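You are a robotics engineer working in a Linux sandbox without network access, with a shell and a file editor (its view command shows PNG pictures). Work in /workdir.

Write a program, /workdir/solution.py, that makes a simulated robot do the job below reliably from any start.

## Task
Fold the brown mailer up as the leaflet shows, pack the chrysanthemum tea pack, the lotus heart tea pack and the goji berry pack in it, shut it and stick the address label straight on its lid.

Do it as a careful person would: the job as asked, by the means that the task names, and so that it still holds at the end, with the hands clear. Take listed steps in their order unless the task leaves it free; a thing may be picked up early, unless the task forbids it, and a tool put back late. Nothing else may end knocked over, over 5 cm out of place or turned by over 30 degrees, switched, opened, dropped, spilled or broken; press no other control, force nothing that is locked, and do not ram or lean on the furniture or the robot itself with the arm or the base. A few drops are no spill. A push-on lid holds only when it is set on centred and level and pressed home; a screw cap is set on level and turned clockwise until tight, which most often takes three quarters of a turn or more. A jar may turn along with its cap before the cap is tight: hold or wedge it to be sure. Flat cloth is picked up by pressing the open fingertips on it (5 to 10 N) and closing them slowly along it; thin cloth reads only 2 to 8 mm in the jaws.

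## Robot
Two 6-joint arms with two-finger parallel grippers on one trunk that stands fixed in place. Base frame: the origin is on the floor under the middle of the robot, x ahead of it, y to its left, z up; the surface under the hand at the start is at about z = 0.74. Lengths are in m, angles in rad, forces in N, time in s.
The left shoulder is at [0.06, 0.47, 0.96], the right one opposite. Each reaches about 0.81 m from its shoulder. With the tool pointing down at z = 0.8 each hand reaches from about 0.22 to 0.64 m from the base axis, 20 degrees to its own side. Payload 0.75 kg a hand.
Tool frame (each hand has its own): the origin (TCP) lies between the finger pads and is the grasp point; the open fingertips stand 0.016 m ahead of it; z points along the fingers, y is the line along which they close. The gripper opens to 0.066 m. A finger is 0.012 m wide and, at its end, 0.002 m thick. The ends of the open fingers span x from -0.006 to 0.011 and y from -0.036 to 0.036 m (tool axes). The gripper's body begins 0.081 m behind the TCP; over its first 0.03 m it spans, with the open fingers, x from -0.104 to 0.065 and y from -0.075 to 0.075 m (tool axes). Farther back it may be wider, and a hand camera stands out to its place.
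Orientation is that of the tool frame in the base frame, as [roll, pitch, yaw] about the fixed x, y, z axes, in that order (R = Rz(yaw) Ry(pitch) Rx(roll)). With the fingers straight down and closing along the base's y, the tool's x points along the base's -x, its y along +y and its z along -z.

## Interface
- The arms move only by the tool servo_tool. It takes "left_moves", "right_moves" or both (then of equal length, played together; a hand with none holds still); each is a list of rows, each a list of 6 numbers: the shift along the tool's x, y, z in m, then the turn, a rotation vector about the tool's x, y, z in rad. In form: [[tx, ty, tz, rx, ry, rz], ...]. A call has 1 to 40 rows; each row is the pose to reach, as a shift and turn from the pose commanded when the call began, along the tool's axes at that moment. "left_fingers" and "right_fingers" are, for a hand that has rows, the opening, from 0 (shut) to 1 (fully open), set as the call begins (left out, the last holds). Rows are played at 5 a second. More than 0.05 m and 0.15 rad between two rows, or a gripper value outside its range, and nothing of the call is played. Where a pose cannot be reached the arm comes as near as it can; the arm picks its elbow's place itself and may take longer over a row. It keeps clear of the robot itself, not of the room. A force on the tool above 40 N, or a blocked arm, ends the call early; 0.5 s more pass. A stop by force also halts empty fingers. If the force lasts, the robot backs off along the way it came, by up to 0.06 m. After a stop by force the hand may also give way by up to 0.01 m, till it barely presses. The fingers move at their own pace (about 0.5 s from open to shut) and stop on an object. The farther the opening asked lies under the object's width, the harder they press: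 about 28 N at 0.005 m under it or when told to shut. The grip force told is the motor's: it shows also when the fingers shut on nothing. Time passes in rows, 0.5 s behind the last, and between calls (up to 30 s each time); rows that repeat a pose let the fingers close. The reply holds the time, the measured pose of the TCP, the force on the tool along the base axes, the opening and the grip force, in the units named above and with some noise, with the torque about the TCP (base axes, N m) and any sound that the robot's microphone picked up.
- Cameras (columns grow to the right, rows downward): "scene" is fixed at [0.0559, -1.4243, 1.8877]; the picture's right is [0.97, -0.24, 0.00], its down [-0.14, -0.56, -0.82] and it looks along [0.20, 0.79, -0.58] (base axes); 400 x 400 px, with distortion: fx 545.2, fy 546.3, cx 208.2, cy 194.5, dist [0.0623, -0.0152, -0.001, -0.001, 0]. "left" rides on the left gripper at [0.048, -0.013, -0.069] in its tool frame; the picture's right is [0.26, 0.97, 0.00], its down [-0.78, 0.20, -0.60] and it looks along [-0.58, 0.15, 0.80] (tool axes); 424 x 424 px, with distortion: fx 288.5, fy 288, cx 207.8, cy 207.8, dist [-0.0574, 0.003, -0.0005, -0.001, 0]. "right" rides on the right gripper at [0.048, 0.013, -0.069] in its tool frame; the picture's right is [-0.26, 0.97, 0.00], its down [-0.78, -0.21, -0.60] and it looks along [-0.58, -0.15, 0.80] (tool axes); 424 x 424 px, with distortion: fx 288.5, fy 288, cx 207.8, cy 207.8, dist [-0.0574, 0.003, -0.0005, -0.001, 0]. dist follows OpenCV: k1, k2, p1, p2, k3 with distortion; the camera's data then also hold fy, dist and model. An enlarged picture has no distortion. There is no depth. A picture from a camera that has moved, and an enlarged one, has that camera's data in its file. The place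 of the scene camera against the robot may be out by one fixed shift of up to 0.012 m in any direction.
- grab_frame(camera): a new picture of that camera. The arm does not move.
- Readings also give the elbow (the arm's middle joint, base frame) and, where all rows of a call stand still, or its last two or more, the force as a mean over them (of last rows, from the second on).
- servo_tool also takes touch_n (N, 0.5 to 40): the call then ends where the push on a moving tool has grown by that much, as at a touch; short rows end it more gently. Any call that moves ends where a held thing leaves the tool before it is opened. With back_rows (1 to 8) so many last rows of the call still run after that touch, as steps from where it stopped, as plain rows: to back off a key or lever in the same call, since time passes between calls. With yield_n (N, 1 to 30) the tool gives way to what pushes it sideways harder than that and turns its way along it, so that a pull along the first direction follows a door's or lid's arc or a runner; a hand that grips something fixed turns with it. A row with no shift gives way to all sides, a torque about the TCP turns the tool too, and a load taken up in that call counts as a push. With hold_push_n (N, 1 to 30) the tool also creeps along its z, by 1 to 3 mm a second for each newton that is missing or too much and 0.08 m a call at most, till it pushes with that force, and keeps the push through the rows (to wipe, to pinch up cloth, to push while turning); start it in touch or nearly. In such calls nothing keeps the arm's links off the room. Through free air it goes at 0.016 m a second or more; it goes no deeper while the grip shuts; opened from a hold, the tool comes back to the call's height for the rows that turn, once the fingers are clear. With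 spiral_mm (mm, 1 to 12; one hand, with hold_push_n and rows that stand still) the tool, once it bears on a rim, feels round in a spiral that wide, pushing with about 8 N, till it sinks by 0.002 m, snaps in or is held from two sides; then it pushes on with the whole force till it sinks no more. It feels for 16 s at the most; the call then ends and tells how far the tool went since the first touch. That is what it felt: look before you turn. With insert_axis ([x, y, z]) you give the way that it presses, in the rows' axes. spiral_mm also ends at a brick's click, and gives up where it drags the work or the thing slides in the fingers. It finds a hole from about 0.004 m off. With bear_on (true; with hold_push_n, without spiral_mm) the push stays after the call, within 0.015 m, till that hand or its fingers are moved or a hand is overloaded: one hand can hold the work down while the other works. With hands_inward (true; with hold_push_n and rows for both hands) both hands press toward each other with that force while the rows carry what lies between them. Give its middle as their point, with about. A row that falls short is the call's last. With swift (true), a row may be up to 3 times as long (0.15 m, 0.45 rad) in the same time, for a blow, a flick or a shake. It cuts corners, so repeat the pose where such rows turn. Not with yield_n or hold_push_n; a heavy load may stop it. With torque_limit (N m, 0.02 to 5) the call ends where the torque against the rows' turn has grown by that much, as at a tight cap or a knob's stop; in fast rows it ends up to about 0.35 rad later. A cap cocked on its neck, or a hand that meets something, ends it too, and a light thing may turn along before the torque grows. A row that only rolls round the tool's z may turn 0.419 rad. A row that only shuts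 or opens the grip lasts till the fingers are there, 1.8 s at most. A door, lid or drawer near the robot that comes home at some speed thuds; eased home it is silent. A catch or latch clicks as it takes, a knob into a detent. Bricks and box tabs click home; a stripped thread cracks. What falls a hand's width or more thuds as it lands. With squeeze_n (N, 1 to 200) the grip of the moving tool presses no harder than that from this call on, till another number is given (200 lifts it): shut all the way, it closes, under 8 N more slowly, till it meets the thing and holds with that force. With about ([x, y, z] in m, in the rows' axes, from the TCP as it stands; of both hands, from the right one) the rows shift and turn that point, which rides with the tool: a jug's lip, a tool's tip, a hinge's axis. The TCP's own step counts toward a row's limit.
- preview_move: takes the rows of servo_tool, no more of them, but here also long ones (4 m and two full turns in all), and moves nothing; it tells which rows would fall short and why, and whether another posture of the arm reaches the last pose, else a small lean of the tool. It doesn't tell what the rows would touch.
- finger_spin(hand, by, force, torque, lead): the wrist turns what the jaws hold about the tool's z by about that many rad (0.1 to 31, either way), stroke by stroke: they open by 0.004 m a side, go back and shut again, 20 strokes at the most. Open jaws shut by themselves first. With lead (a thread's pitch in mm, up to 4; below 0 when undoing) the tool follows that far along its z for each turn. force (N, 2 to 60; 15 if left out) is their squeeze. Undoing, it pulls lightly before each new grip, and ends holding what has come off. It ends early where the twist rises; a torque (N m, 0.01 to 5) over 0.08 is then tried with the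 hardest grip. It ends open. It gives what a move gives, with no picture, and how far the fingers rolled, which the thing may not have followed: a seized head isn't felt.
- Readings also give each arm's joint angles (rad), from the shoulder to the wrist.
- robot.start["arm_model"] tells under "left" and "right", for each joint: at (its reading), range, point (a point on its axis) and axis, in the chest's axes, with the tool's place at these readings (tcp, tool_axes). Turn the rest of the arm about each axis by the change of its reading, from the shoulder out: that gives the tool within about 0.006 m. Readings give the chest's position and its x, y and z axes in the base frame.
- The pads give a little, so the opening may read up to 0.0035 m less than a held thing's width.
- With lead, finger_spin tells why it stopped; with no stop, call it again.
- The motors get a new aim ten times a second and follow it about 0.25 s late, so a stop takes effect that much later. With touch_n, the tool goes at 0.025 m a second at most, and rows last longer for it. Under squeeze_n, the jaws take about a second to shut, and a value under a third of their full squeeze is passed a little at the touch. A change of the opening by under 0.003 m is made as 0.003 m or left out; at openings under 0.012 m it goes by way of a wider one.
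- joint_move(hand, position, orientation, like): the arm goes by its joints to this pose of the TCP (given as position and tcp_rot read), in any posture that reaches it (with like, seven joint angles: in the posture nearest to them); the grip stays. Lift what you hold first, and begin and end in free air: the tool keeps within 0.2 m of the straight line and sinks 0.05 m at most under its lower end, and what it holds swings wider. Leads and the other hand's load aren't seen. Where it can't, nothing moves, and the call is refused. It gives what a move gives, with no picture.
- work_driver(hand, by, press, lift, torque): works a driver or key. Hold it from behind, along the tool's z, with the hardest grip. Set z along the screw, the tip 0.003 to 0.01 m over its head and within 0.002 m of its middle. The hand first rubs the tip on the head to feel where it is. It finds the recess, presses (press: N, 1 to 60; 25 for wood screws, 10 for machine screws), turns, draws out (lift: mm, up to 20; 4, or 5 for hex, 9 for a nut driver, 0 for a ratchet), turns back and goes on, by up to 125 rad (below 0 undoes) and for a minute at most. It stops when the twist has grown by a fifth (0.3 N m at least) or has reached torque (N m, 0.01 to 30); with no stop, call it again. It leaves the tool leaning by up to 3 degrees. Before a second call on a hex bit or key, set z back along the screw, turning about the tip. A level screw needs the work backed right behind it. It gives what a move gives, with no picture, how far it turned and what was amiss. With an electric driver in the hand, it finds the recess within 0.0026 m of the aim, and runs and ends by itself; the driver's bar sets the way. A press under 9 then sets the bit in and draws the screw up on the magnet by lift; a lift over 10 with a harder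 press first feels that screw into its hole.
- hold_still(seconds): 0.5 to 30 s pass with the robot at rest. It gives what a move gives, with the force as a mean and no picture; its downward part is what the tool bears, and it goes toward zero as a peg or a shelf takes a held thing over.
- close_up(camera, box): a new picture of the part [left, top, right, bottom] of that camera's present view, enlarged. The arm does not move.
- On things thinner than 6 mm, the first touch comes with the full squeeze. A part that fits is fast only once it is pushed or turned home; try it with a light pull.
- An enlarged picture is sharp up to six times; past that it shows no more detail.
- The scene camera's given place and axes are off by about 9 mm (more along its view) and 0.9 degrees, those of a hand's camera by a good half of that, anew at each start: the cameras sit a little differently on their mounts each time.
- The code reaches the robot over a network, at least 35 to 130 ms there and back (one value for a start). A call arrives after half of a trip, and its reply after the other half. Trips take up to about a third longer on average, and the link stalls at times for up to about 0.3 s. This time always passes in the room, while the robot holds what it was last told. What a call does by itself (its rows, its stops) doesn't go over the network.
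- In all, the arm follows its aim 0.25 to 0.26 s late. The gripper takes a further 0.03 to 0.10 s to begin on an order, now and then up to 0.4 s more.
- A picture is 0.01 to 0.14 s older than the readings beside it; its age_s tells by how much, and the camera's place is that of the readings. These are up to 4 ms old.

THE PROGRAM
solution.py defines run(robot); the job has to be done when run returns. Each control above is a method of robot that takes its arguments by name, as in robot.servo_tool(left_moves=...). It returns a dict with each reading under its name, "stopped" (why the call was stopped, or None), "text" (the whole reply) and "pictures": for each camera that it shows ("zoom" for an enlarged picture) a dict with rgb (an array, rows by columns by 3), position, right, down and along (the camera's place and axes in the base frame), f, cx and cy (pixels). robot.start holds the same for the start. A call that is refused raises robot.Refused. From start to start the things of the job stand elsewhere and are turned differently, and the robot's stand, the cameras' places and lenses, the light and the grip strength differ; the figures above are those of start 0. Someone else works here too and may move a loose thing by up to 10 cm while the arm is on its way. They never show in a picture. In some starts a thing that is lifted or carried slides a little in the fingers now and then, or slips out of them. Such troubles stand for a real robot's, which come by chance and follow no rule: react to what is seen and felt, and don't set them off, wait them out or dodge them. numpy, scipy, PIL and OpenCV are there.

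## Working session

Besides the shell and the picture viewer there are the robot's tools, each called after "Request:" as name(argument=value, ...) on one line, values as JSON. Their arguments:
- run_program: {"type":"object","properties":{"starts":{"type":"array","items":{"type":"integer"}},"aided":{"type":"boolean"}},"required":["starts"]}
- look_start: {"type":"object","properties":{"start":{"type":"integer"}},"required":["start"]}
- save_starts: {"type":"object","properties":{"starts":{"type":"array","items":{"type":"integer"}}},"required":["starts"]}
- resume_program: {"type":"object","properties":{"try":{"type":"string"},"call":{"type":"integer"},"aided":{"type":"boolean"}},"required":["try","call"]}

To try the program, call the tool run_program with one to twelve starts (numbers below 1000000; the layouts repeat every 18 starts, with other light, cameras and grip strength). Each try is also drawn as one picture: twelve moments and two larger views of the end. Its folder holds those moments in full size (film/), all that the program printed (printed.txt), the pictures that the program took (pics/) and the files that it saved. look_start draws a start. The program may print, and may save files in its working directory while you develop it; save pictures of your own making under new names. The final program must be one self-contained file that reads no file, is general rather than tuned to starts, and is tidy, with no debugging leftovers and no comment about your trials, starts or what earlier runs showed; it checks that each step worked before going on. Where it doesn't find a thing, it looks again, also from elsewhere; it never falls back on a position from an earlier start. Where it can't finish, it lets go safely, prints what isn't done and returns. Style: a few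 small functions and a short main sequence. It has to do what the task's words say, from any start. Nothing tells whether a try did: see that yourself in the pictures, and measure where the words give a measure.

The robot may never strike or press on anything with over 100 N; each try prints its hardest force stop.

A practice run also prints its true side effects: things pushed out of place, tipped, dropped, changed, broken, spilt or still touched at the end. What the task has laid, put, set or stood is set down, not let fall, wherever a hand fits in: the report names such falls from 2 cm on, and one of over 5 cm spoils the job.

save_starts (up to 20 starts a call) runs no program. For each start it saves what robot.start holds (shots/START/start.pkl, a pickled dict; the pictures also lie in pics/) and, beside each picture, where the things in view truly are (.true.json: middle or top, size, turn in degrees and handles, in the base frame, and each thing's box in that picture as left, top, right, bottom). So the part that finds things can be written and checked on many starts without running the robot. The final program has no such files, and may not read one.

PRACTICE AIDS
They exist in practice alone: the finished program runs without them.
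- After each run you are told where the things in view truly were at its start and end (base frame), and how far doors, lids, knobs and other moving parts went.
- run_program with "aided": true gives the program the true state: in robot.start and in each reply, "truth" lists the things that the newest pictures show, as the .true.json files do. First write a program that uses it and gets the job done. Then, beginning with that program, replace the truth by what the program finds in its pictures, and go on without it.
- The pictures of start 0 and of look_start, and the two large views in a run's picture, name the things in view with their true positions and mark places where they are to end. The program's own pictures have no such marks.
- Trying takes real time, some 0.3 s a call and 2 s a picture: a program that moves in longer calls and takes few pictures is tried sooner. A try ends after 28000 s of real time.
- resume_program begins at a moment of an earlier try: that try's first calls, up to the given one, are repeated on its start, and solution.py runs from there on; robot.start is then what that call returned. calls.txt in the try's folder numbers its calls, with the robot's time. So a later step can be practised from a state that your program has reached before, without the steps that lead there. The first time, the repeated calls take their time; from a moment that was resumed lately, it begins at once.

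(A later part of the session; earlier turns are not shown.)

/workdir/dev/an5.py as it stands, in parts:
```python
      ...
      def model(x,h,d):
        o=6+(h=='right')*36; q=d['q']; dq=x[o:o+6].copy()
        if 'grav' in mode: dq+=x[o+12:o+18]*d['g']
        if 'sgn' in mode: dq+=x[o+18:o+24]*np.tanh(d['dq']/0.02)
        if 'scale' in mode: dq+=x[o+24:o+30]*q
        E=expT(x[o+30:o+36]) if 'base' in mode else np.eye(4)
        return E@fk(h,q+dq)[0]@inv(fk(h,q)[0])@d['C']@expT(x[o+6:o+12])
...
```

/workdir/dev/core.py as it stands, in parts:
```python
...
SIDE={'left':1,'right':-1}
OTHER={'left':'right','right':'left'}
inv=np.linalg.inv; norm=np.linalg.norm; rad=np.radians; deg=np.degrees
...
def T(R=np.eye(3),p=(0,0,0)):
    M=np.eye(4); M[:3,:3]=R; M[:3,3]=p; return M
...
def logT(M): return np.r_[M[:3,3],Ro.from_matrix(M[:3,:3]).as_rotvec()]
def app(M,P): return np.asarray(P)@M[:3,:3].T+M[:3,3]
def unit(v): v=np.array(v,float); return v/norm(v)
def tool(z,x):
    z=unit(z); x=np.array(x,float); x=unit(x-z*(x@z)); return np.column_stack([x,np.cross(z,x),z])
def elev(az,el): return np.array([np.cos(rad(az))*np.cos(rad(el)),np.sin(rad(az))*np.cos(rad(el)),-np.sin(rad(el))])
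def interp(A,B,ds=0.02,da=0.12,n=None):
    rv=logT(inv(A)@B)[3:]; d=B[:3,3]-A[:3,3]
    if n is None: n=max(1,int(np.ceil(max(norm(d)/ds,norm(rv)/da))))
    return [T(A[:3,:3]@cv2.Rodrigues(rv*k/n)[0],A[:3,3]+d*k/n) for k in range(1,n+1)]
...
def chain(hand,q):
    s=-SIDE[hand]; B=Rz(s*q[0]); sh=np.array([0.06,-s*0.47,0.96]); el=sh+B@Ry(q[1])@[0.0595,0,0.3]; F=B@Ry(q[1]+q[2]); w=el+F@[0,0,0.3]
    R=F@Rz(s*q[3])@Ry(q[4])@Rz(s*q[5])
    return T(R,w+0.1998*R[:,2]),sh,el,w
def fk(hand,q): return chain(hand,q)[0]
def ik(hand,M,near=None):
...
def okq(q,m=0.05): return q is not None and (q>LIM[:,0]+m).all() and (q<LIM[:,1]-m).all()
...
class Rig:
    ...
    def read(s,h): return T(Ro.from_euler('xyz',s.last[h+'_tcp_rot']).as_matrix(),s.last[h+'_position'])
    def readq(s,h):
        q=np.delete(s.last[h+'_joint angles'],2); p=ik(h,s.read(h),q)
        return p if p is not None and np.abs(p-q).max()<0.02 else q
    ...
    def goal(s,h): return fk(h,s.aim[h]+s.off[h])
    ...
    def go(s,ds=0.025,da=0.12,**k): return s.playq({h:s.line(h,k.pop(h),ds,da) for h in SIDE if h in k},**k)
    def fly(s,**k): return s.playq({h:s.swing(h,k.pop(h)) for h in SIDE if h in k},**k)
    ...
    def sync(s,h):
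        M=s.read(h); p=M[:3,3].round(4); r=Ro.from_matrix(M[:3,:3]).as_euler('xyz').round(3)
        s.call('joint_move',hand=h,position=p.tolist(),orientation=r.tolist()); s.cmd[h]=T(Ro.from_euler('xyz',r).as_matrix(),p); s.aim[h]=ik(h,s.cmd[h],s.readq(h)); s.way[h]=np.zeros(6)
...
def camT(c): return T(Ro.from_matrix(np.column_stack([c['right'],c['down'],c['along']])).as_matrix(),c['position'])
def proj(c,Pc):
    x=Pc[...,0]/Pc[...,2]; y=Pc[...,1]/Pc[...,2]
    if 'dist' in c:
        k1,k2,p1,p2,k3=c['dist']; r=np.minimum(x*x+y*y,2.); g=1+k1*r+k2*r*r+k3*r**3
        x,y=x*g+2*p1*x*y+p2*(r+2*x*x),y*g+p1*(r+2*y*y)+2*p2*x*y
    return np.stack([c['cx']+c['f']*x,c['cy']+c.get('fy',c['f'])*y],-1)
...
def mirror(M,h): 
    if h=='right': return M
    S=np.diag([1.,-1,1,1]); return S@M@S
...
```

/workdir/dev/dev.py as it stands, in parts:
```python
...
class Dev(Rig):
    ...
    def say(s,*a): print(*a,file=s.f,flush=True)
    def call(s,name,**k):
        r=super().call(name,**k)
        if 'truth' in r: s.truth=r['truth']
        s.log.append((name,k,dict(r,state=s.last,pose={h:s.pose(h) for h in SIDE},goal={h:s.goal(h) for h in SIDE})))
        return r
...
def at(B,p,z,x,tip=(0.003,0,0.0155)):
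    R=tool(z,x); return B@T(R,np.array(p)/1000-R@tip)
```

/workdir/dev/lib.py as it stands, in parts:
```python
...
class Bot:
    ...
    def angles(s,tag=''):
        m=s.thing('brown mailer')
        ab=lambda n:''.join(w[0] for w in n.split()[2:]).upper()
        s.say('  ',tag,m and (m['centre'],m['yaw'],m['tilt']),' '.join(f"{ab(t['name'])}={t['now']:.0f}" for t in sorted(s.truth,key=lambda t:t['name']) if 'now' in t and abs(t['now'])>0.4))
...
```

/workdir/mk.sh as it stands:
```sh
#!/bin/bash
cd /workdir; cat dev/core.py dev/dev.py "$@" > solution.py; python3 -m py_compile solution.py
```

View /workdir/pics/lay0.png

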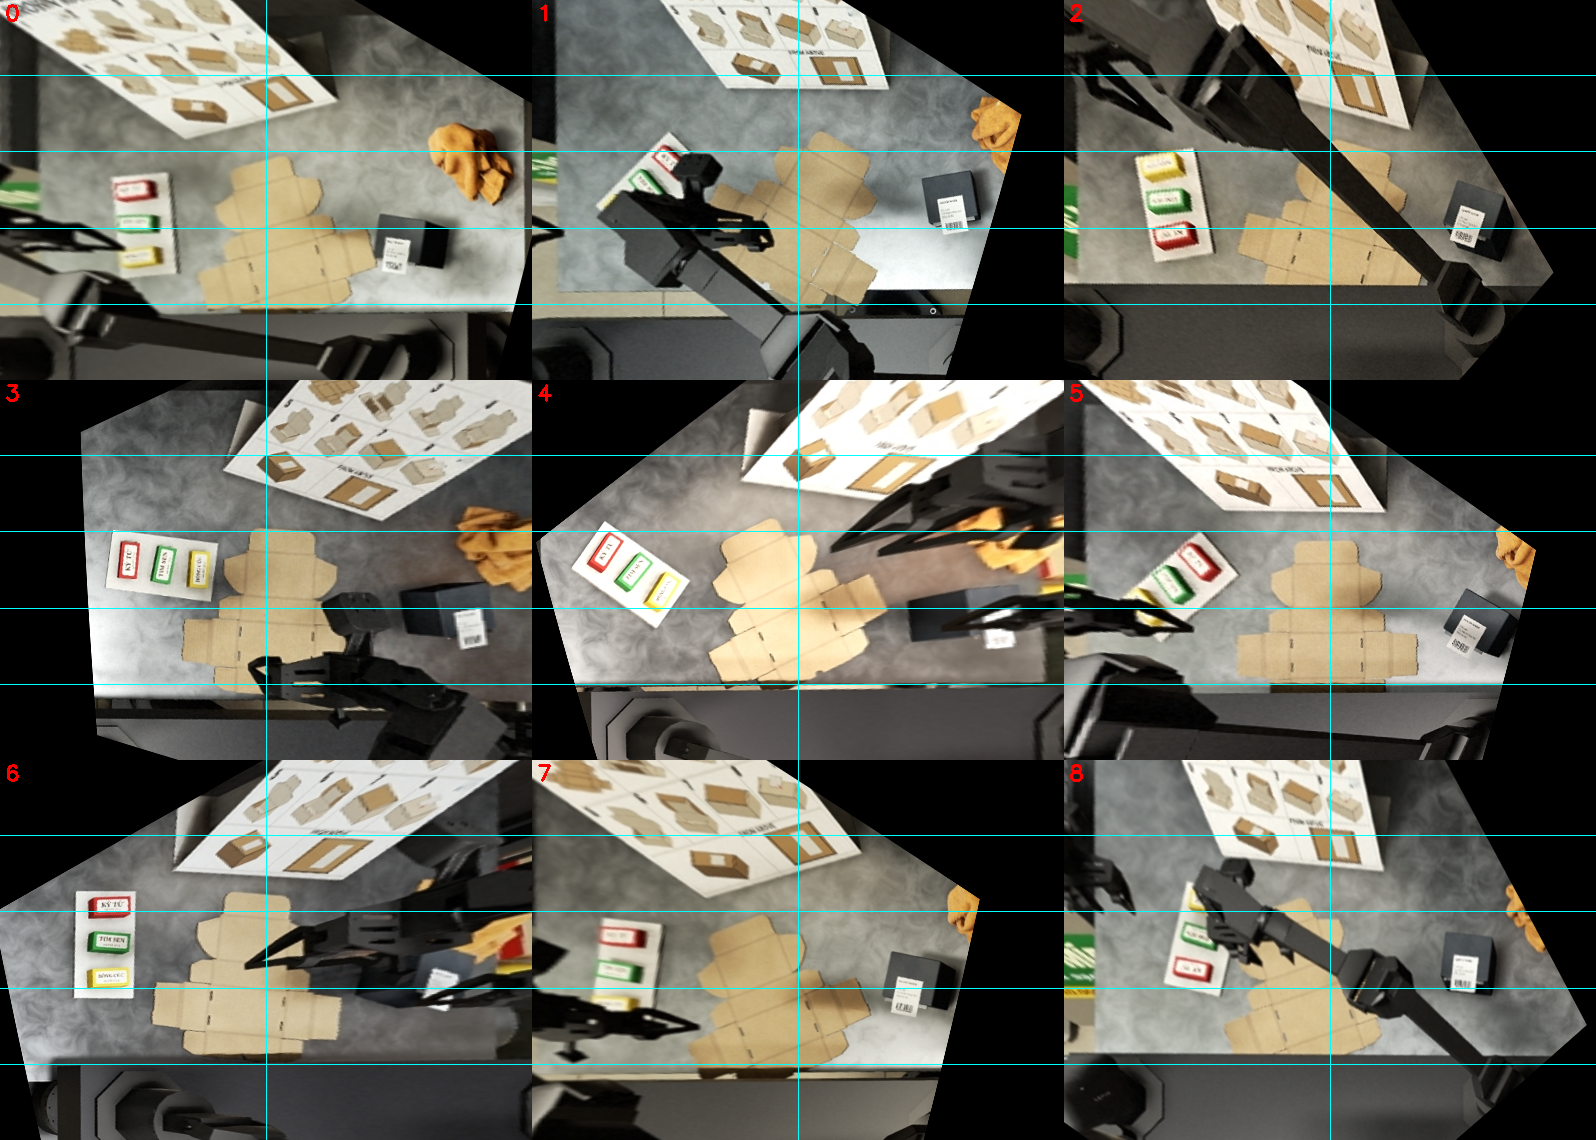

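View /workdir/pics/lay1.png

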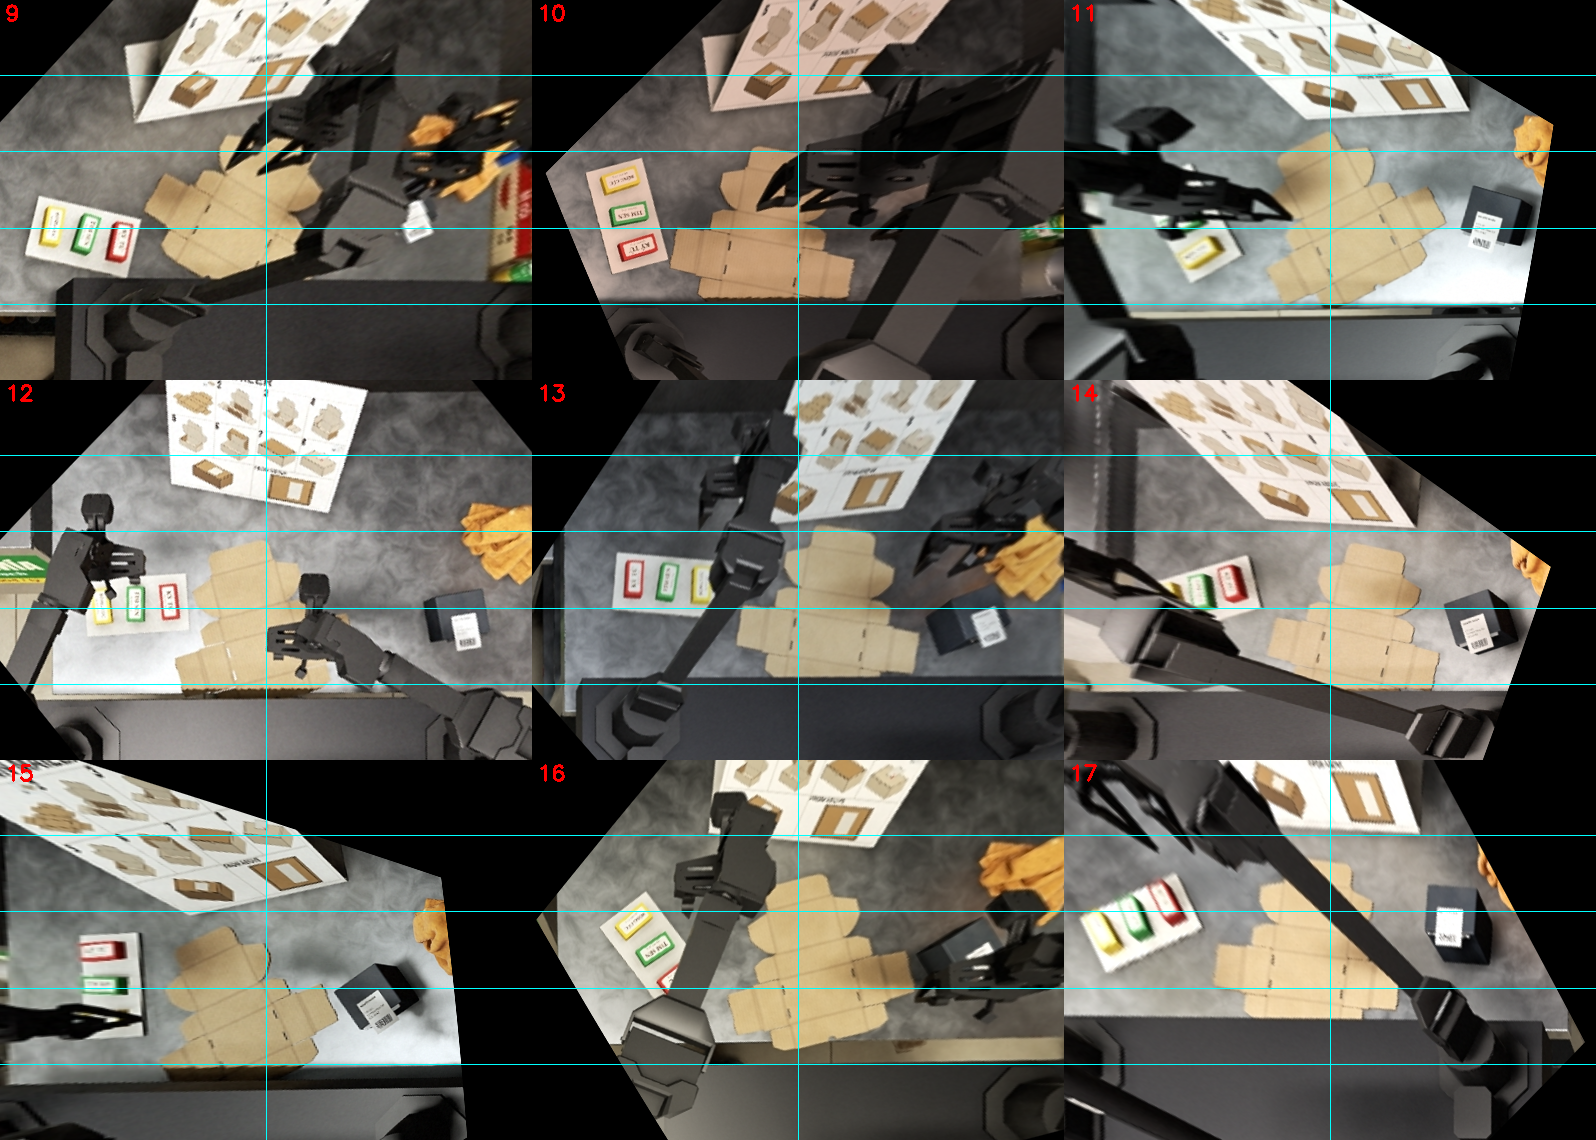

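```bash
cd /workdir
python3 - <<'E'
s=open('/workdir/dev/dev.py').read()
s=s.replace("goal={h:s.goal(h) for h in SIDE})","goal={h:s.goal(h) for h in SIDE},cmd=dict(s.cmd))")
open('/workdir/dev/dev.py','w').write(s)
E
cat > dev/e9.py <<'E'
def main(g):
    var=int(os.getcwd().split('start')[-1])//18
    for h in SIDE: g.sync(h)
    if var==2:
        for name,z,x in [('pad84',elev(0,84),[0,-1,0]),('pad84b',elev(0,84),[0,1,0]),('vertD405front',[0,0,-1],[1,0,0]),('vertcamfront',[0,0,-1],[-1,0,0]),('side50',elev(90,50),[-1,0,0]),('side50y',elev(90,50),[0,0,-1])]:
          for xx in [0.28,0.26,0.25,0.24,0.23,0.22,0.21,0.20,0.19,0.18]:
            M=at(T(),[xx*1000,-50,742],z,x); 
            try: r=g.call('preview_move',right_moves=[logT(inv(g.cmd['right'])@M).tolist()]); g.say(name,xx,r['text'][:300].replace('\n',' | '))
            except Exception as e: g.say(name,xx,e)
        return
    def raw(Q,n=1,**k):
        C={h:fk(h,Q[h]) for h in Q}; r=g.call('servo_tool',**k,**{h+'_moves':[logT(inv(g.cmd[h])@M).tolist() for M in interp(g.cmd[h],C[h],n=n)] for h in Q})
        g.cmd.update(C)
        if r['stopped']:
            for h in Q: g.cmd[h]=g.read(h)
    R=[]; rng=np.random.default_rng(var)
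    for az,el in [[(130,55),(60,85)],[(90,60),(20,60)]][var]:
        M=lambda z:at(T(),[420,-215,z],elev(az,el),elev(az+90,0)); N=lambda z:mirror(at(T(),[300,-300,z],elev(az,el),elev(az+90,0)),'left')
        g.fly(right=M(850),left=N(850),left_fingers=0,right_fingers=0); g.go(right=M(755),left=N(755)); g.go(right=M(735),left=N(735),ds=0.004)
        q0={h:g.readq(h) for h in SIDE}
        for i in range(40):
            Q={}
            for h in SIDE:
                q=g.readq(h); P=fk(h,q); t=app(P,[0.003,0,0.0155]); J=np.array([(app(fk(h,q+1e-6*d),[0.003,0,0.0155])-t)/1e-6 for d in np.eye(6)]).T
                fz=rng.uniform(10,24); F=np.r_[rng.uniform(-.45,.45,2)*fz,-fz]
                Q[h]=q+J.T@F/np.array([110,200,200,50,45,15])+[0,-0.012,0,0,0,0]+rng.normal(0,0.003,6)-0.3*(np.eye(6)-np.linalg.pinv(J)@J)@(q-q0[h])
            raw(Q,2)
            R.append({h:dict(q=g.readq(h),qc=ik(h,g.cmd[h],g.readq(h)),F=g.last[h+'_ft_force'],M=g.last[h+'_moment']) for h in SIDE})
        for h in SIDE: g.aim[h]=g.readq(h)
        g.go(right=M(850),left=N(850))
    pickle.dump(R,open('R.pkl','wb'))
E
./mk.sh dev/e9.py
```

```text
(no output)
```

Request:
run_program(starts=[3,21,39])

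```text
start 3: the program ran to its end; ended at 95 s after 90 calls; force stops 1, the hardest at 40 N; side effects: none; picture: runs/012_start3/film.png
truly, at the start (base frame, m): brown mailer middle [0.328, -0.001, 0.741], turned -94.0 degrees; chrysanthemum tea pack middle [0.521, 0.203, 0.756], turned -4.0 degrees; brown mailer inside top [0.332, -0.001, 0.743], turned -94.0 degrees; lotus heart tea pack middle [0.532, 0.29, 0.756], turned -11.0 degrees; goji berry pack middle [0.543, 0.378, 0.756], turned -5.0 degrees; address label middle [0.382, -0.39, 0.815], turned -79.0 degrees; brown mailer left inner wall middle [0.34, 0.201, 0.742], turned to -0.0 degrees (shut 90.0, open 0.0); brown mailer left wall top middle [0.338, 0.165, 0.742], turned to -0.0 degrees (shut 90.0, open 0.0); brown mailer left outer wall middle [0.336, 0.13, 0.741], turned to 0.0 degrees (shut 90.0, open 0.0); brown mailer right front ear middle [0.23, -0.117, 0.741], turned to -0.0 degrees (shut 90.0, open 0.0); brown mailer right outer wall middle [0.32, -0.132, 0.741], turned to 0.0 degrees (shut 90.0, open 0.0); brown mailer front wall middle [0.237, 0.005, 0.741], turned to 0.0 degrees (shut 90.0, open 0.0); brown mailer right wall top middle [0.318, -0.168, 0.741], turned to -0.0 degrees (shut 90.0, open 0.0); brown mailer left back ear middle [0.425, 0.114, 0.741], turned to 0.0 degrees (shut 90.0, open 0.0); brown mailer left front ear middle [0.245, 0.125, 0.741], turned to -0.0 degrees (shut 90.0, open 0.0); brown mailer right inner wall middle [0.316, -0.203, 0.741], turned to -0.0 degrees (shut 90.0, open 0.0)
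truly, at the end (base frame, m): brown mailer middle [0.328, -0.001, 0.741], turned -94.0 degrees; chrysanthemum tea pack middle [0.521, 0.203, 0.756], turned -4.0 degrees; brown mailer inside top [0.332, -0.001, 0.743], turned -94.0 degrees; lotus heart tea pack middle [0.532, 0.29, 0.756], turned -11.0 degrees; goji berry pack middle [0.543, 0.378, 0.756], turned -5.0 degrees; address label middle [0.381, -0.391, 0.815], turned -79.0 degrees; brown mailer right back ear middle [0.41, -0.128, 0.741], turned to 0.0 degrees (shut 90.0, open 0.0); brown mailer right inner wall middle [0.316, -0.203, 0.741], turned to -0.0 degrees (shut 90.0, open 0.0); brown mailer left inner wall middle [0.34, 0.201, 0.742], turned to -0.0 degrees (shut 90.0, open 0.0); brown mailer right wall top middle [0.318, -0.168, 0.741], turned to -0.0 degrees (shut 90.0, open 0.0); brown mailer right lid wing middle [0.503, -0.123, 0.741], turned to 0.0 degrees (shut 90.0, open 0.0); brown mailer right outer wall middle [0.32, -0.132, 0.741], turned to 0.0 degrees (shut 90.0, open 0.0); brown mailer left wall top middle [0.338, 0.165, 0.742], turned to -0.0 degrees (shut 90.0, open 0.0); label feeder middle [0.421, -0.383, 0.777], turned -79.0 degrees; brown mailer left outer wall middle [0.336, 0.13, 0.741], turned to 0.0 degrees (shut 90.0, open 0.0); brown mailer back wall middle [0.419, -0.007, 0.741], turned to -0.0 degrees (shut 90.0, open 0.0)
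truly, parts that move: brown mailer left inner wall turns from 90 (shut) to 0 (open) degrees: -0 at the start, -0 to -0 on the way, -0 at the end; brown mailer left wall top turns from 90 (shut) to 0 (open) degrees: -0 at the start, -0 to -0 on the way, -0 at the end; brown mailer left outer wall turns from 90 (shut) to 0 (open) degrees: 0 at the start, 0 to 0 on the way, 0 at the end; brown mailer right front ear turns from 90 (shut) to 0 (open) degrees: -0 at the start, -0 to -0 on the way, -0 at the end; brown mailer right outer wall turns from 90 (shut) to 0 (open) degrees: 0 at the start, 0 to 0 on the way, 0 at the end; brown mailer front wall turns from 90 (shut) to 0 (open) degrees: 0 at the start, 0 to 0 on the way, 0 at the end; brown mailer right wall top turns from 90 (shut) to 0 (open) degrees: -0 at the start, -0 to -0 on the way, -0 at the end; brown mailer left back ear turns from 90 (shut) to 0 (open) degrees: 0 at the start, 0 to 0 on the way, 0 at the end

start 21: the program ran to its end; ended at 56 s after 47 calls; force stops 2, the hardest at 43 N; side effects: none; picture: runs/012_start21/film.png
truly, at the start (base frame, m): brown mailer middle [0.328, -0.001, 0.741], turned -94.0 degrees; chrysanthemum tea pack middle [0.521, 0.203, 0.756], turned -4.0 degrees; brown mailer inside top [0.332, -0.001, 0.743], turned -94.0 degrees; lotus heart tea pack middle [0.532, 0.29, 0.756], turned -11.0 degrees; goji berry pack middle [0.543, 0.378, 0.756], turned -5.0 degrees; address label middle [0.382, -0.39, 0.815], turned -79.0 degrees; brown mailer right outer wall middle [0.32, -0.132, 0.741], turned to 0.0 degrees (shut 90.0, open 0.0); brown mailer back wall middle [0.419, -0.007, 0.741], turned to -0.0 degrees (shut 90.0, open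 0.0); brown mailer right back ear middle [0.41, -0.128, 0.741], turned to 0.0 degrees (shut 90.0, open 0.0); brown mailer right wall top middle [0.318, -0.168, 0.741], turned to -0.0 degrees (shut 90.0, open 0.0); brown mailer front wall middle [0.237, 0.005, 0.741], turned to 0.0 degrees (shut 90.0, open 0.0); brown mailer right front ear middle [0.23, -0.117, 0.741], turned to -0.0 degrees (shut 90.0, open 0.0); brown mailer right inner wall middle [0.316, -0.203, 0.741], turned to -0.0 degrees (shut 90.0, open 0.0); brown mailer lid middle [0.509, -0.012, 0.741], turned to -0.0 degrees (shut 90.0, open 0.0); brown mailer right lid wing middle [0.503, -0.123, 0.741], turned to 0.0 degrees (shut 90.0, open 0.0); tea board middle [0.532, 0.29, 0.744], turned -7.0 degrees
truly, at the end (base frame, m): brown mailer middle [0.328, -0.001, 0.741], turned -94.0 degrees; chrysanthemum tea pack middle [0.521, 0.203, 0.756], turned -4.0 degrees; lotus heart tea pack middle [0.532, 0.29, 0.756], turned -11.0 degrees; goji berry pack middle [0.543, 0.378, 0.756], turned -5.0 degrees; address label middle [0.382, -0.39, 0.815], turned -79.0 degrees; brown mailer right back ear middle [0.41, -0.128, 0.741], turned to 0.0 degrees (shut 90.0, open 0.0); brown mailer right inner wall middle [0.316, -0.203, 0.741], turned to -0.0 degrees (shut 90.0, open 0.0); brown mailer right wall top middle [0.318, -0.168, 0.741], turned to -0.0 degrees (shut 90.0, open 0.0); brown mailer left inner wall middle [0.34, 0.201, 0.742], turned to -0.0 degrees (shut 90.0, open 0.0); brown mailer right outer wall middle [0.32, -0.132, 0.741], turned to 0.0 degrees (shut 90.0, open 0.0); brown mailer right lid wing middle [0.503, -0.123, 0.741], turned to 0.0 degrees (shut 90.0, open 0.0); label feeder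 middle [0.422, -0.383, 0.777], turned -79.0 degrees; brown mailer left wall top middle [0.338, 0.165, 0.742], turned to -0.0 degrees (shut 90.0, open 0.0); brown mailer left outer wall middle [0.336, 0.13, 0.741], turned to 0.0 degrees (shut 90.0, open 0.0); brown mailer left front ear middle [0.245, 0.125, 0.741], turned to -0.0 degrees (shut 90.0, open 0.0); brown mailer back wall middle [0.419, -0.007, 0.741], turned to -0.0 degrees (shut 90.0, open 0.0)
truly, parts that move: brown mailer right outer wall turns from 90 (shut) to 0 (open) degrees: 0 at the start, 0 to 0 on the way, 0 at the end; brown mailer back wall turns from 90 (shut) to 0 (open) degrees: -0 at the start, -0 to -0 on the way, -0 at the end; brown mailer right back ear turns from 90 (shut) to 0 (open) degrees: 0 at the start, 0 to 0 on the way, 0 at the end; brown mailer right wall top turns from 90 (shut) to 0 (open) degrees: -0 at the start, -0 to -0 on the way, -0 at the end; brown mailer front wall turns from 90 (shut) to 0 (open) degrees: 0 at the start, 0 to 0 on the way, 0 at the end; brown mailer right front ear turns from 90 (shut) to 0 (open) degrees: -0 at the start, -0 to -0 on the way, -0 at the end; brown mailer right inner wall turns from 90 (shut) to 0 (open) degrees: -0 at the start, -0 to -0 on the way, -0 at the end; brown mailer lid turns from 90 (shut) to 0 (open) degrees: -0 at the start, -0 to -0 on the way, -0 at the end

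start 39: the program ran to its end; ended at 5 s after 62 calls; force stops 0; side effects: none; picture: runs/012_start39/film.png
truly, at the start (base frame, m): brown mailer middle [0.328, -0.001, 0.741], turned -94.0 degrees; chrysanthemum tea pack middle [0.521, 0.203, 0.756], turned -4.0 degrees; brown mailer inside top [0.332, -0.001, 0.743], turned -94.0 degrees; lotus heart tea pack middle [0.532, 0.29, 0.756], turned -11.0 degrees; goji berry pack middle [0.543, 0.378, 0.756], turned -5.0 degrees; address label middle [0.382, -0.39, 0.815], turned -79.0 degrees; brown mailer left inner wall middle [0.34, 0.201, 0.742], turned to -0.0 degrees (shut 90.0, open 0.0); brown mailer left wall top middle [0.338, 0.165, 0.742], turned to -0.0 degrees (shut 90.0, open 0.0); brown mailer right outer wall middle [0.32, -0.132, 0.741], turned to 0.0 degrees (shut 90.0, open 0.0); brown mailer left outer wall middle [0.336, 0.13, 0.741], turned to 0.0 degrees (shut 90.0, open 0.0); brown mailer right wall top middle [0.318, -0.168, 0.741], turned to -0.0 degrees (shut 90.0, open 0.0); brown mailer right back ear middle [0.41, -0.128, 0.741], turned to 0.0 degrees (shut 90.0, open 0.0); brown mailer left back ear middle [0.425, 0.114, 0.741], turned to 0.0 degrees (shut 90.0, open 0.0); brown mailer back wall middle [0.419, -0.007, 0.741], turned to -0.0 degrees (shut 90.0, open 0.0); brown mailer right inner wall middle [0.316, -0.203, 0.741], turned to -0.0 degrees (shut 90.0, open 0.0); brown mailer front wall middle [0.237, 0.005, 0.741], turned to 0.0 degrees (shut 90.0, open 0.0)
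truly, at the end (base frame, m): brown mailer middle [0.328, -0.001, 0.741], turned -94.0 degrees; chrysanthemum tea pack middle [0.521, 0.203, 0.756], turned -4.0 degrees; brown mailer inside top [0.332, -0.001, 0.743], turned -94.0 degrees; lotus heart tea pack middle [0.532, 0.29, 0.756], turned -11.0 degrees; goji berry pack middle [0.543, 0.378, 0.756], turned -5.0 degrees; address label middle [0.382, -0.39, 0.815], turned -79.0 degrees; brown mailer left inner wall middle [0.34, 0.201, 0.742], turned to -0.0 degrees (shut 90.0, open 0.0); brown mailer left wall top middle [0.338, 0.165, 0.742], turned to -0.0 degrees (shut 90.0, open 0.0); brown mailer right outer wall middle [0.32, -0.132, 0.741], turned to 0.0 degrees (shut 90.0, open 0.0); brown mailer left outer wall middle [0.336, 0.13, 0.741], turned to 0.0 degrees (shut 90.0, open 0.0); brown mailer right wall top middle [0.318, -0.168, 0.741], turned to -0.0 degrees (shut 90.0, open 0.0); brown mailer right back ear middle [0.41, -0.128, 0.741], turned to 0.0 degrees (shut 90.0, open 0.0); brown mailer left back ear middle [0.425, 0.114, 0.741], turned to 0.0 degrees (shut 90.0, open 0.0); brown mailer back wall middle [0.419, -0.007, 0.741], turned to -0.0 degrees (shut 90.0, open 0.0); brown mailer right inner wall middle [0.316, -0.203, 0.741], turned to -0.0 degrees (shut 90.0, open 0.0); brown mailer front wall middle [0.237, 0.005, 0.741], turned to 0.0 degrees (shut 90.0, open 0.0)
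truly, parts that move: brown mailer left inner wall turns from 90 (shut) to 0 (open) degrees: -0 at the start, -0 to -0 on the way, -0 at the end; brown mailer left wall top turns from 90 (shut) to 0 (open) degrees: -0 at the start, -0 to -0 on the way, -0 at the end; brown mailer right outer wall turns from 90 (shut) to 0 (open) degrees: 0 at the start, 0 to 0 on the way, 0 at the end; brown mailer left outer wall turns from 90 (shut) to 0 (open) degrees: 0 at the start, 0 to 0 on the way, 0 at the end; brown mailer right wall top turns from 90 (shut) to 0 (open) degrees: -0 at the start, -0 to -0 on the way, -0 at the end; brown mailer right back ear turns from 90 (shut) to 0 (open) degrees: 0 at the start, 0 to 0 on the way, 0 at the end; brown mailer left back ear turns from 90 (shut) to 0 (open) degrees: 0 at the start, 0 to 0 on the way, 0 at the end; brown mailer back wall turns from 90 (shut) to 0 (open) degrees: -0 at the start, -0 to -0 on the way, -0 at the end
```

```bash
cd /workdir; cut -c1-250 runs/012_start39/log.txt | awk '{k=$1" "$3$4$5$6; if(k!=p) print; p=k}' | head -30; cat runs/012_start3/log.txt runs/012_start21/log.txt | cut -c1-200 | tail; cat > dev/an13.py <<'E'
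import sys,pickle; sys.path.insert(0,'/workdir/dev')
from core import *
np.set_printoptions(precision=2,suppress=True,linewidth=200)
R=pickle.load(open('/workdir/runs/012_start3/R.pkl','rb'))
for h in SIDE:
  for a in (0,40):
    A=[]
    for r in R[a:a+40]:
        r=r[h]; q=r['q']; t=app(fk(h,q),[0.003,0,0.0155]); J=np.array([(app(fk(h,q+1e-6*d),[0.003,0,0.0155])-t)/1e-6 for d in np.eye(6)]).T
        A.append(np.r_[(r['qc']-q),-J.T@np.array(r['F']),t*1000,r['F'],r['M'],q])
    A=np.array(A); o=''
    for j in range(5):
        X=np.c_[A[:,6+j],np.ones(len(A))]; c=np.linalg.lstsq(X,A[:,j]*1000,rcond=None)[0]; o+=f' | K{1000/c[0]:.0f} o{c[1]:.0f} rms{np.std(A[:,j]*1000-X@c):.1f}'
    print(h,o,A[:,12:15].std(0),A[0,21:])
    if h=='right' and a==0: print(np.c_[A[:,:6]*1000,A[:,6:21]][:14].round(1))
E
python3 dev/an13.py
```

```text
pad84 0.28 every row is in reach
pad84 0.26 right hand would fall short: row 1 (row 1: the arm would meet the robot's body; short by 0.008 m and 0.035 rad; no clear posture reaches the last pose from here; it does with the tool turned by [-0.192, 0.192, -0.017] rad about the base ax
pad84b 0.28 every row is in reach
pad84b 0.26 right hand would fall short: row 1 (row 1: the arm would meet the robot's body; short by 0.008 m and 0.035 rad; no clear posture reaches the last pose from here; it does with the tool turned by [0.0, 0.262, 0.0] rad about the base axes)
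vertD405front 0.28 every row is in reach
vertD405front 0.21 right hand would fall short: row 1 (row 1: the arm would meet the robot's body; short by 0.034 m and 0.349 rad; another posture of the arm reaches the last pose)
vertcamfront 0.28 every row is in reach
vertcamfront 0.23 right hand would fall short: row 1 (row 1: the arm would meet the robot's body; short by 0.006 m and 0.0 rad; no clear posture reaches the last pose from here; it does with the tool turned by [-0.192, 0.192, 0.0] rad about the base 
side50 0.28 every row is in reach
side50 0.23 right hand would fall short: row 1 (row 1: the arm would meet the robot's body; short by 0.015 m and 0.035 rad; no clear posture reaches the last pose from here; it does with the tool turned by [-0.192, 0.14, 0.122] rad about the base axe
side50y 0.28 every row is in reach
side50y 0.25 right hand would fall short: row 1 (row 1: the arm would meet the robot's body; short by 0.019 m and 0.105 rad; no clear posture reaches the last pose from here; it does with the tool turned by [-0.192, 0.14, 0.122] rad about the base ax
    def go(s,ds=0.025,da=0.12,**k): return s.playq({h:s.line(h,k.pop(h),ds,da) for h in SIDE if h in k},**k)
                                                      ~~~~~~^^^^^^^^^^^^^^^^^^
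  File "solution.py", line 91, in line
    return s.joints(h,out)
           ~~~~~~~~^^^^^^^
  File "solution.py", line 65, in joints
    if q is None or not okq(q-s.off[h],0.0): raise Unreachable(f'{h} {M[:3,3]} {q}')
                                             ^^^^^^^^^^^^^^^^^^^^^^^^^^^^^^^^^^^^^^^
<run_path>.Unreachable: left [0.294 0.305 0.84 ] [ 0.75  -0.104  2.671 -1.164  0.214  3.078]

left  | K156 o-1 rms3.3 | K272 o12 rms4.8 | K431 o-4 rms3.0 | K72 o3 rms3.9 | K123 o-8 rms5.2 [3.45 5.85 0.37] [ 0.25  0.52  2.18  0.73  0.87 -1.07]
left  | K190 o-2 rms3.1 | K245 o13 rms4.0 | K332 o-1 rms2.7 | K54 o12 rms4.7 | K96 o-18 rms4.2 [21.82 17.58 10.44] [0.57 0.31 2.4  0.09 0.38 1.01]
right  | K164 o-1 rms3.6 | K331 o14 rms4.8 | K452 o-0 rms4.7 | K77 o8 rms5.2 | K126 o-17 rms5.9 [5.79 1.   0.47] [ 0.36  0.78  1.56  0.63  1.12 -0.7 ]
[[ -59.2   39.5    3.1  -68.2  -55.5  -15.6   -9.1    9.5    3.7   -5.2   -3.1   -0.1  419.7 -215.8  744.8   -7.8   19.8   22.6    0.5    1.4    0.6]
 [  -7.    45.1   -5.   -15.6  -36.6   -6.    -0.4   10.2    4.6   -2.2   -1.6   -0.   420.  -216.2  744.8    0.9    1.8   23.1    0.1    1.1    0.8]
 [  22.    51.9   21.4  -27.    -4.8   -8.5    3.5   11.9    9.4   -2.1    1.5   -0.   419.7 -215.9  745.3   15.6    1.3   20.4    0.1    0.2    0.2]
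 [  17.5   39.5   14.   -20.4   -6.   -13.8    2.6    8.6    6.9   -1.5    1.2   -0.   419.4 -216.   745.4   11.6    1.    14.5    0.    -0.    -0. ]
 [   8.3   23.6    0.8   -5.1  -17.7   -2.1    1.8    4.5    3.    -0.5    0.2   -0.   419.7 -215.7  745.     4.6   -1.8    8.8    0.1    0.5    0.4]
 [ -19.3   48.8   10.6  -45.8   -9.9  -10.    -2.1   10.2    9.4   -4.     1.7   -0.   420.1 -216.2  744.6   12.9   15.    15.1    0.3    0.6    0.3]
 [ -24.1   18.9    2.   -22.1  -19.6  -14.3   -3.6    3.8    1.7   -2.1   -1.1   -0.   419.9 -215.8  744.5   -2.6    8.1    8.7   -0.1    0.1    0.2]
 [  -5.3   28.1   -0.5  -16.4  -30.5  -10.8   -1.1    5.9    1.7   -1.3   -1.7   -0.   419.9 -216.2  744.6   -2.9    1.1   15.     0.1    0.6    0.3]
 [  13.6   38.4   11.    -9.2   -6.3  -20.4    1.1    5.2    3.1   -0.8   -0.1   -0.   419.6 -215.9  745.2    3.6   -0.6   10.7    0.    -0.2   -0.1]
 [ -17.7   54.9   27.6  -48.5  -10.2  -15.7   -2.7   12.2   10.    -4.5    1.1   -0.   419.3 -216.5  745.    11.8   15.9   20.1   -0.6    0.     0.2]
 [   6.3   32.2   14.   -13.5   -4.   -10.8    1.4    4.8    4.9   -1.1    1.4   -0.   417.7 -217.   745.5    9.4    2.7    6.4   -0.1   -0.     0.4]
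 [   0.6   15.9   -0.4    2.    -6.2    0.3   -0.3   -0.6    0.4   -0.2    0.5    0.   417.4 -217.1  745.2    1.4    1.9   -2.4    0.2    0.4    0.4]
 [ -21.9   34.9   19.4  -34.1  -19.2  -10.3   -2.9    8.2    8.    -3.8    1.5   -0.   417.4 -217.3  745.1   10.4   15.5   11.7   -0.6    0.3    0.6]
 [ -12.1   26.6   -2.3   -2.6  -36.4   -7.4   -2.5    2.5   -1.3   -0.8   -2.5   -0.   417.8 -217.5  744.6   -8.7    0.9    9.8    0.     0.5    0.4]]
right  | K156 o-1 rms2.6 | K198 o-1 rms4.1 | K422 o10 rms3.2 | K81 o0 rms3.1 | K112 o-36 rms3.7 [32.18 25.7   1.82] [0.58 0.6  1.78 0.05 0.72 1.09]
```

```bash
cd /workdir; cat > dev/model.py <<'E'
# ---- mailer model (mm in the flat blank; u toward the lid, v to the left)
def both(half): return half+[(u,-v) for u,v in half[::-1]]
PANELS={'base':(None,None,None,both([(-59,98.2),(59,98.2)])),
 'front':('base',(-59,0),(-1,0),both([(-113,0.1),(-115,6.5),(-119,10),(-124,11),(-124,95),(-59,95)])),
 'back':('base',(59,0),(1,0),both([(59,95),(124,95)])),
 'lid':('back',(124,0),(1,0),both([(124,87),(238.7,87)])),
 'tuck':('lid',(238.7,0),(1,0),both([(238.7,82.5),(275,82.5),(282.3,81),(290.4,75.8),(295,69),(297.3,60)]))}
for s_,n_ in ((1,'L'),(-1,'R')):
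    ear=[(62.6,95),(62.6,146),(66.5,150),(106,150),(120.3,124.3),(122,95)]
    for name,parent,v,shape in [('fear','front',95,[(-u,v) for u,v in ear[::-1]]),('bear','back',95,ear),
        ('wing','lid',87,[(126.5,87),(128.2,96.5),(131.7,105),(138,114),(148,124.3),(162,135),(174.6,142.8),(211.7,142.8),(232,87)]),
        ('outer','base',98.2,[(-60.4,98.2),(-60.4,163.4),(60.4,163.4),(60.4,98.2)]),('top','outer'+n_,163.4,[(-56.4,163.4),(-56.1,170.2),(56.1,170.2),(56.4,163.4)]),
        ('inner','top'+n_,170.2,[(-56.1,170.2),(-53.3,233.5),(53.3,233.5),(56.1,170.2)])]:
        PANELS[name+n_]=(parent,(0,s_*v),(0,s_),[(a,s_*b) for a,b in shape[::s_]])
HINGES=list(PANELS)[1:]
def frames(angles):
    F={'base':np.eye(4)}
    for name in HINGES:
        parent,at,out,_=PANELS[name]; R=cv2.Rodrigues(np.array([out[1],-out[0],0.])*rad(angles.get(name,0)))[0]; c=np.array([*at,1.5])/1000
        F[name]=F[parent]@T(R,c-R@c)
    return F
def spot(angles,panel,u,v,z=0): return app(frames(angles)[panel],np.array([u,v,z])/1000)*1000
E
cat > dev/viz.py <<'E'
import sys; sys.path.insert(0,'/workdir/dev')
from core import *
exec(open('/workdir/dev/model.py').read())
from scipy.spatial import ConvexHull, cKDTree
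np.set_printoptions(precision=2,suppress=True,linewidth=200)
def bx(x,y,z): return np.array([[a,b,c] for a in x for b in y for c in z],float)
def parts(h,w):
    w=w*500; P={}
    for s in (1,-1):
        P['finger%d'%s]=np.vstack([bx([-2,8],[s*w,s*(w+2)],[15.5]),bx([-27,22],[s*(w+7),s*(w+33)],[-55]),bx([-27,22],[s*(w+7),s*(w+35)],[-81])])
    P['rail']=bx([-28,25],[-75,75],[-111,-81]); P['motor']=bx([-40,35],[-38,38],[-165,-111]); P['wrist']=bx([-30,30],[-30,30],[-215,-165])
    P['d405']=bx([-104,-28],[-24,24],[-135,-85]); P['cam']=bx([42,66],[-SIDE[h]*15-12,-SIDE[h]*15+12],[-95,-66])
    return {k:v/1000 for k,v in P.items()}
def solids(h,M,w,q=None):
    S={k:app(M,v) for k,v in parts(h,w).items()}
    if q is not None:
        _,sh,el,wr=chain(h,q); R=tool(wr-el,[0.01,0,1]); S['forearm']=app(T(R,el),bx([-.025,.025],[-.03,.03],[0,0.3]))
    return S
def surface(V,step=0.005):
    out=[V]
    for t in ConvexHull(V).simplices:
        a,b,c=V[t]; n=int(max(norm(a-b),norm(a-c),norm(b-c))/step)+1; i,j=np.mgrid[:n+1,:n+1]; k=i+j<=n
        out.append(a+np.outer(i[k]/n,b-a)+np.outer(j[k]/n,c-a))
    return np.vstack(out)
_G={}
def grid(name,step=3):
    if name not in _G:
        P=np.array(PANELS[name][3],np.float32); lo=P.min(0); hi=P.max(0)
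        G=[(u,v) for u in np.arange(lo[0],hi[0],step*2) for v in np.arange(lo[1],hi[1],step*2) if cv2.pointPolygonTest(P,(float(u),float(v)),False)>=0]
        for a,b in zip(P,np.roll(P,1,0)): G+=list(np.linspace(a,b,int(norm(a-b)/2)+2))
        _G[name]=np.c_[np.array(G),np.full(len(G),1.5)]/1000
    return _G[name]
def sdist(V,P):
    E=ConvexHull(V).equations; return (P@E[:,:3].T+E[:,3]).max(1).min()
def clear(B,ang,hands,lim=0.008):
    """list of near things: hands={h:(M,w)}"""
    F=frames(ang); out=[]; S={}
    for h,(M,w) in hands.items():
        q=ik(h,M)
        if not okq(q): out.append(f'{h[0]}:REACH {q}'); q=None
        elif abs(q[4])<0.2: out.append(f'{h[0]}:sing{q[4]:.2f}')
        S[h]=solids(h,M,w,q)
        for k,V in S[h].items():
            for n in PANELS:
                d=sdist(V,app(B@F[n],grid(n)))-0.0015
                if d<(0.003 if 'fing' in k else lim): out.append(f'{h[0]}.{k}-{n}:{d*1000:.0f}')
            z=V[:,2].min()-0.74
            if z<(0 if 'fing' in k else lim): out.append(f'{h[0]}.{k}-table:{z*1000:.0f}')
            P=surface(V,0.02); d=np.maximum(P[:,0]-0.16,P[:,2]-0.833).min()
            if d<0.02 and k!='forearm': out.append(f'{h[0]}.{k}-platform:{d*1000:.0f}')
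    if len(S)==2:
        best=min((sdist(V,surface(U,0.01)),a,b) for a,V in S['left'].items() for b,U in S['right'].items())
        if best[0]<0.03: out.append(f'hands {best[1]}-{best[2]}:{best[0]*1000:.0f}')
    return out
def render(B,ang,hands,eye,look=(0,0,0.05),f=700,n=400):
    C=B@T(tool(np.array(look)-eye,np.cross(np.array(look)-eye,[0,0,1])),eye); c=dict(f=f,cx=n/2,cy=n/2); im=np.full((n,n,3),200,np.uint8); F=frames(ang); tri=[]
    for name in PANELS: tri.append((app(B@F[name],np.c_[PANELS[name][3],np.full(len(PANELS[name][3]),1.5)]/1000),(220,180,110)))
    for h,(M,w) in hands.items():
        q=ik(h,M)
        for V in solids(h,M,w,q).values(): tri+=[(V[t],(90,90,160) if h=='left' else (160,90,90)) for t in ConvexHull(V).simplices]
    Z=np.full((n,n),9.); ys,xs=np.mgrid[:n,:n]; ray=np.stack([(xs-n/2)/f,(ys-n/2)/f,np.ones((n,n))],-1)
    for P,col in tri:
        Pc=app(inv(C),P)
        if Pc[:,2].min()<0.02: continue
        N=np.cross(Pc-Pc.mean(0),np.roll(Pc,1,0)-Pc.mean(0)).sum(0)
        if norm(N)<1e-9: continue
        N=unit(N); m=np.zeros((n,n),np.uint8); p=proj(c,Pc).round().astype(np.int32); cv2.fillPoly(m,[p],1)
        if col[0]==220: cv2.polylines(m,[p],True,2)
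        z=(Pc[0]@N)/(ray@N+1e-9); k=(m>0)&(z<Z)&(z>0); Z[k]=z[k]; im[k]=np.array(col)*(0.55+0.45*abs(N@unit([.3,.5,.8]))); im[k&(m==2)]=40
    return im
def overlay(c,S,k=2):
    im=cv2.resize(c['rgb'],None,fx=k,fy=k,interpolation=cv2.INTER_CUBIC); im=(255*(im/255.)**0.55).astype(np.uint8)
    for V in S.values():
        p=(proj(c,app(inv(camT(c)),V))*k).astype(np.int32); cv2.polylines(im,[cv2.convexHull(p)],True,(255,0,0),1)
    return im
def at(B,p,z,x,tip=(0.003,0,0.0155)):
    R=tool(z,x); return B@T(R,np.array(p)/1000-R@tip)
def save(ims,cols=4,name='a'):
    ims=list(ims)+[ims[0]*0]*(-len(ims)%cols); cv2.imwrite(f'/workdir/pics/{name}.png',np.vstack([np.hstack(ims[i:i+cols]) for i in range(0,len(ims),cols)])[...,::-1])
E
cat > dev/an14.py <<'E'
from viz import *
import pickle
L=pickle.load(open('/workdir/runs/010_start3/log.pkl','rb'))
ims=[]
# each hand as seen by the other hand's camera
for name,k,r in L:
    if name=='grab_frame' and k['camera']!='scene':
        h=k['camera']; o=OTHER[h]; c=r['pictures'][h]; M=r['pose'][o]; p=app(inv(camT(c)),app(M,[0,0,-0.08]))
        if p[2]>0.1 and np.abs(p[:2]/p[2]).max()<0.7: ims.append(overlay(c,solids(o,M,0.066)))
print(len(ims)); save(ims[:4],2)
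E
cd dev; python3 an14.py
```

```text
0Traceback (most recent call last):
  File "/workdir/dev/an14.py", line 10, in <module>
    print(len(ims)); save(ims[:4],2)
                     ~~~~^^^^^^^^^^^
  File "/workdir/dev/viz.py", line 79, in save
    ims=list(ims)+[ims[0]*0]*(-len(ims)%cols); cv2.imwrite(f'/workdir/pics/{name}.png',np.vstack([np.hstack(ims[i:i+cols]) for i in range(0,len(ims),cols)])[...,::-1])
                   ~~~^^^
IndexError: list index out of range
```

View /workdir/pics/a.png

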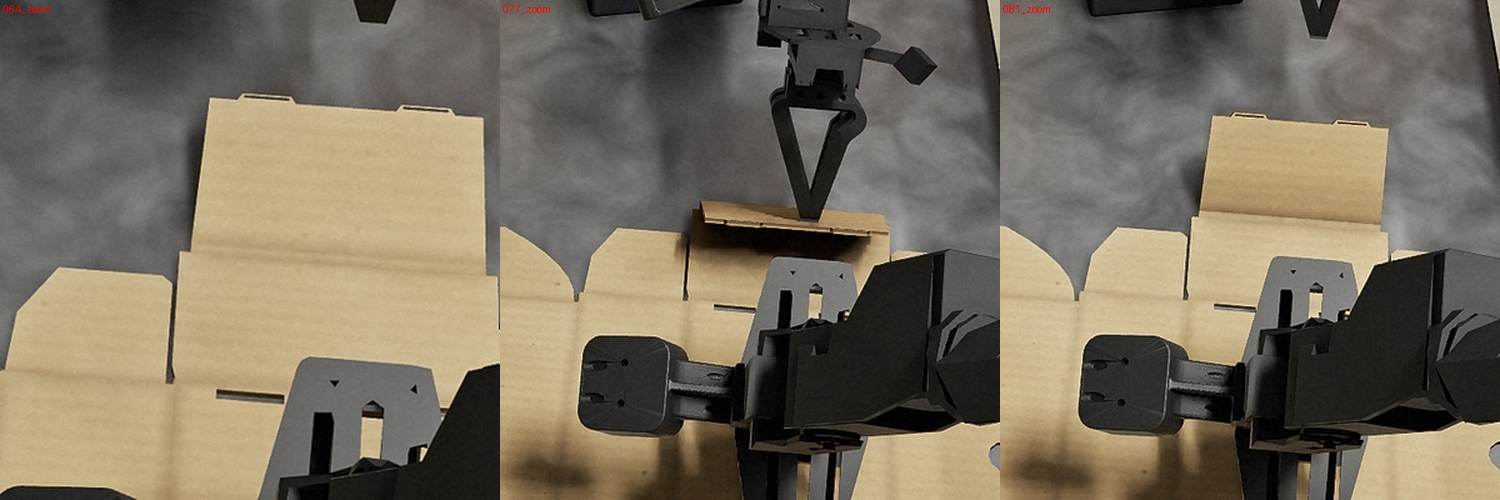

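```bash
cd /workdir/dev; cat > an14.py <<'E'
from viz import *
import pickle
ims=[]
for run,idx in [('011_start3',1),('010_start21',1)]:
  L=[x for x in pickle.load(open(f'/workdir/runs/{run}/log.pkl','rb')) if x[0]=='close_up']
  name,k,r=L[idx]; c=r['pictures']['zoom']; S={}
  for h in SIDE: S.update({h+k:v for k,v in solids(h,r['pose'][h],r['state'][h+'_width']).items()})
  ims.append(overlay(c,S))
save(ims,2)
E
python3 an14.py
```

```text
(no output)
```

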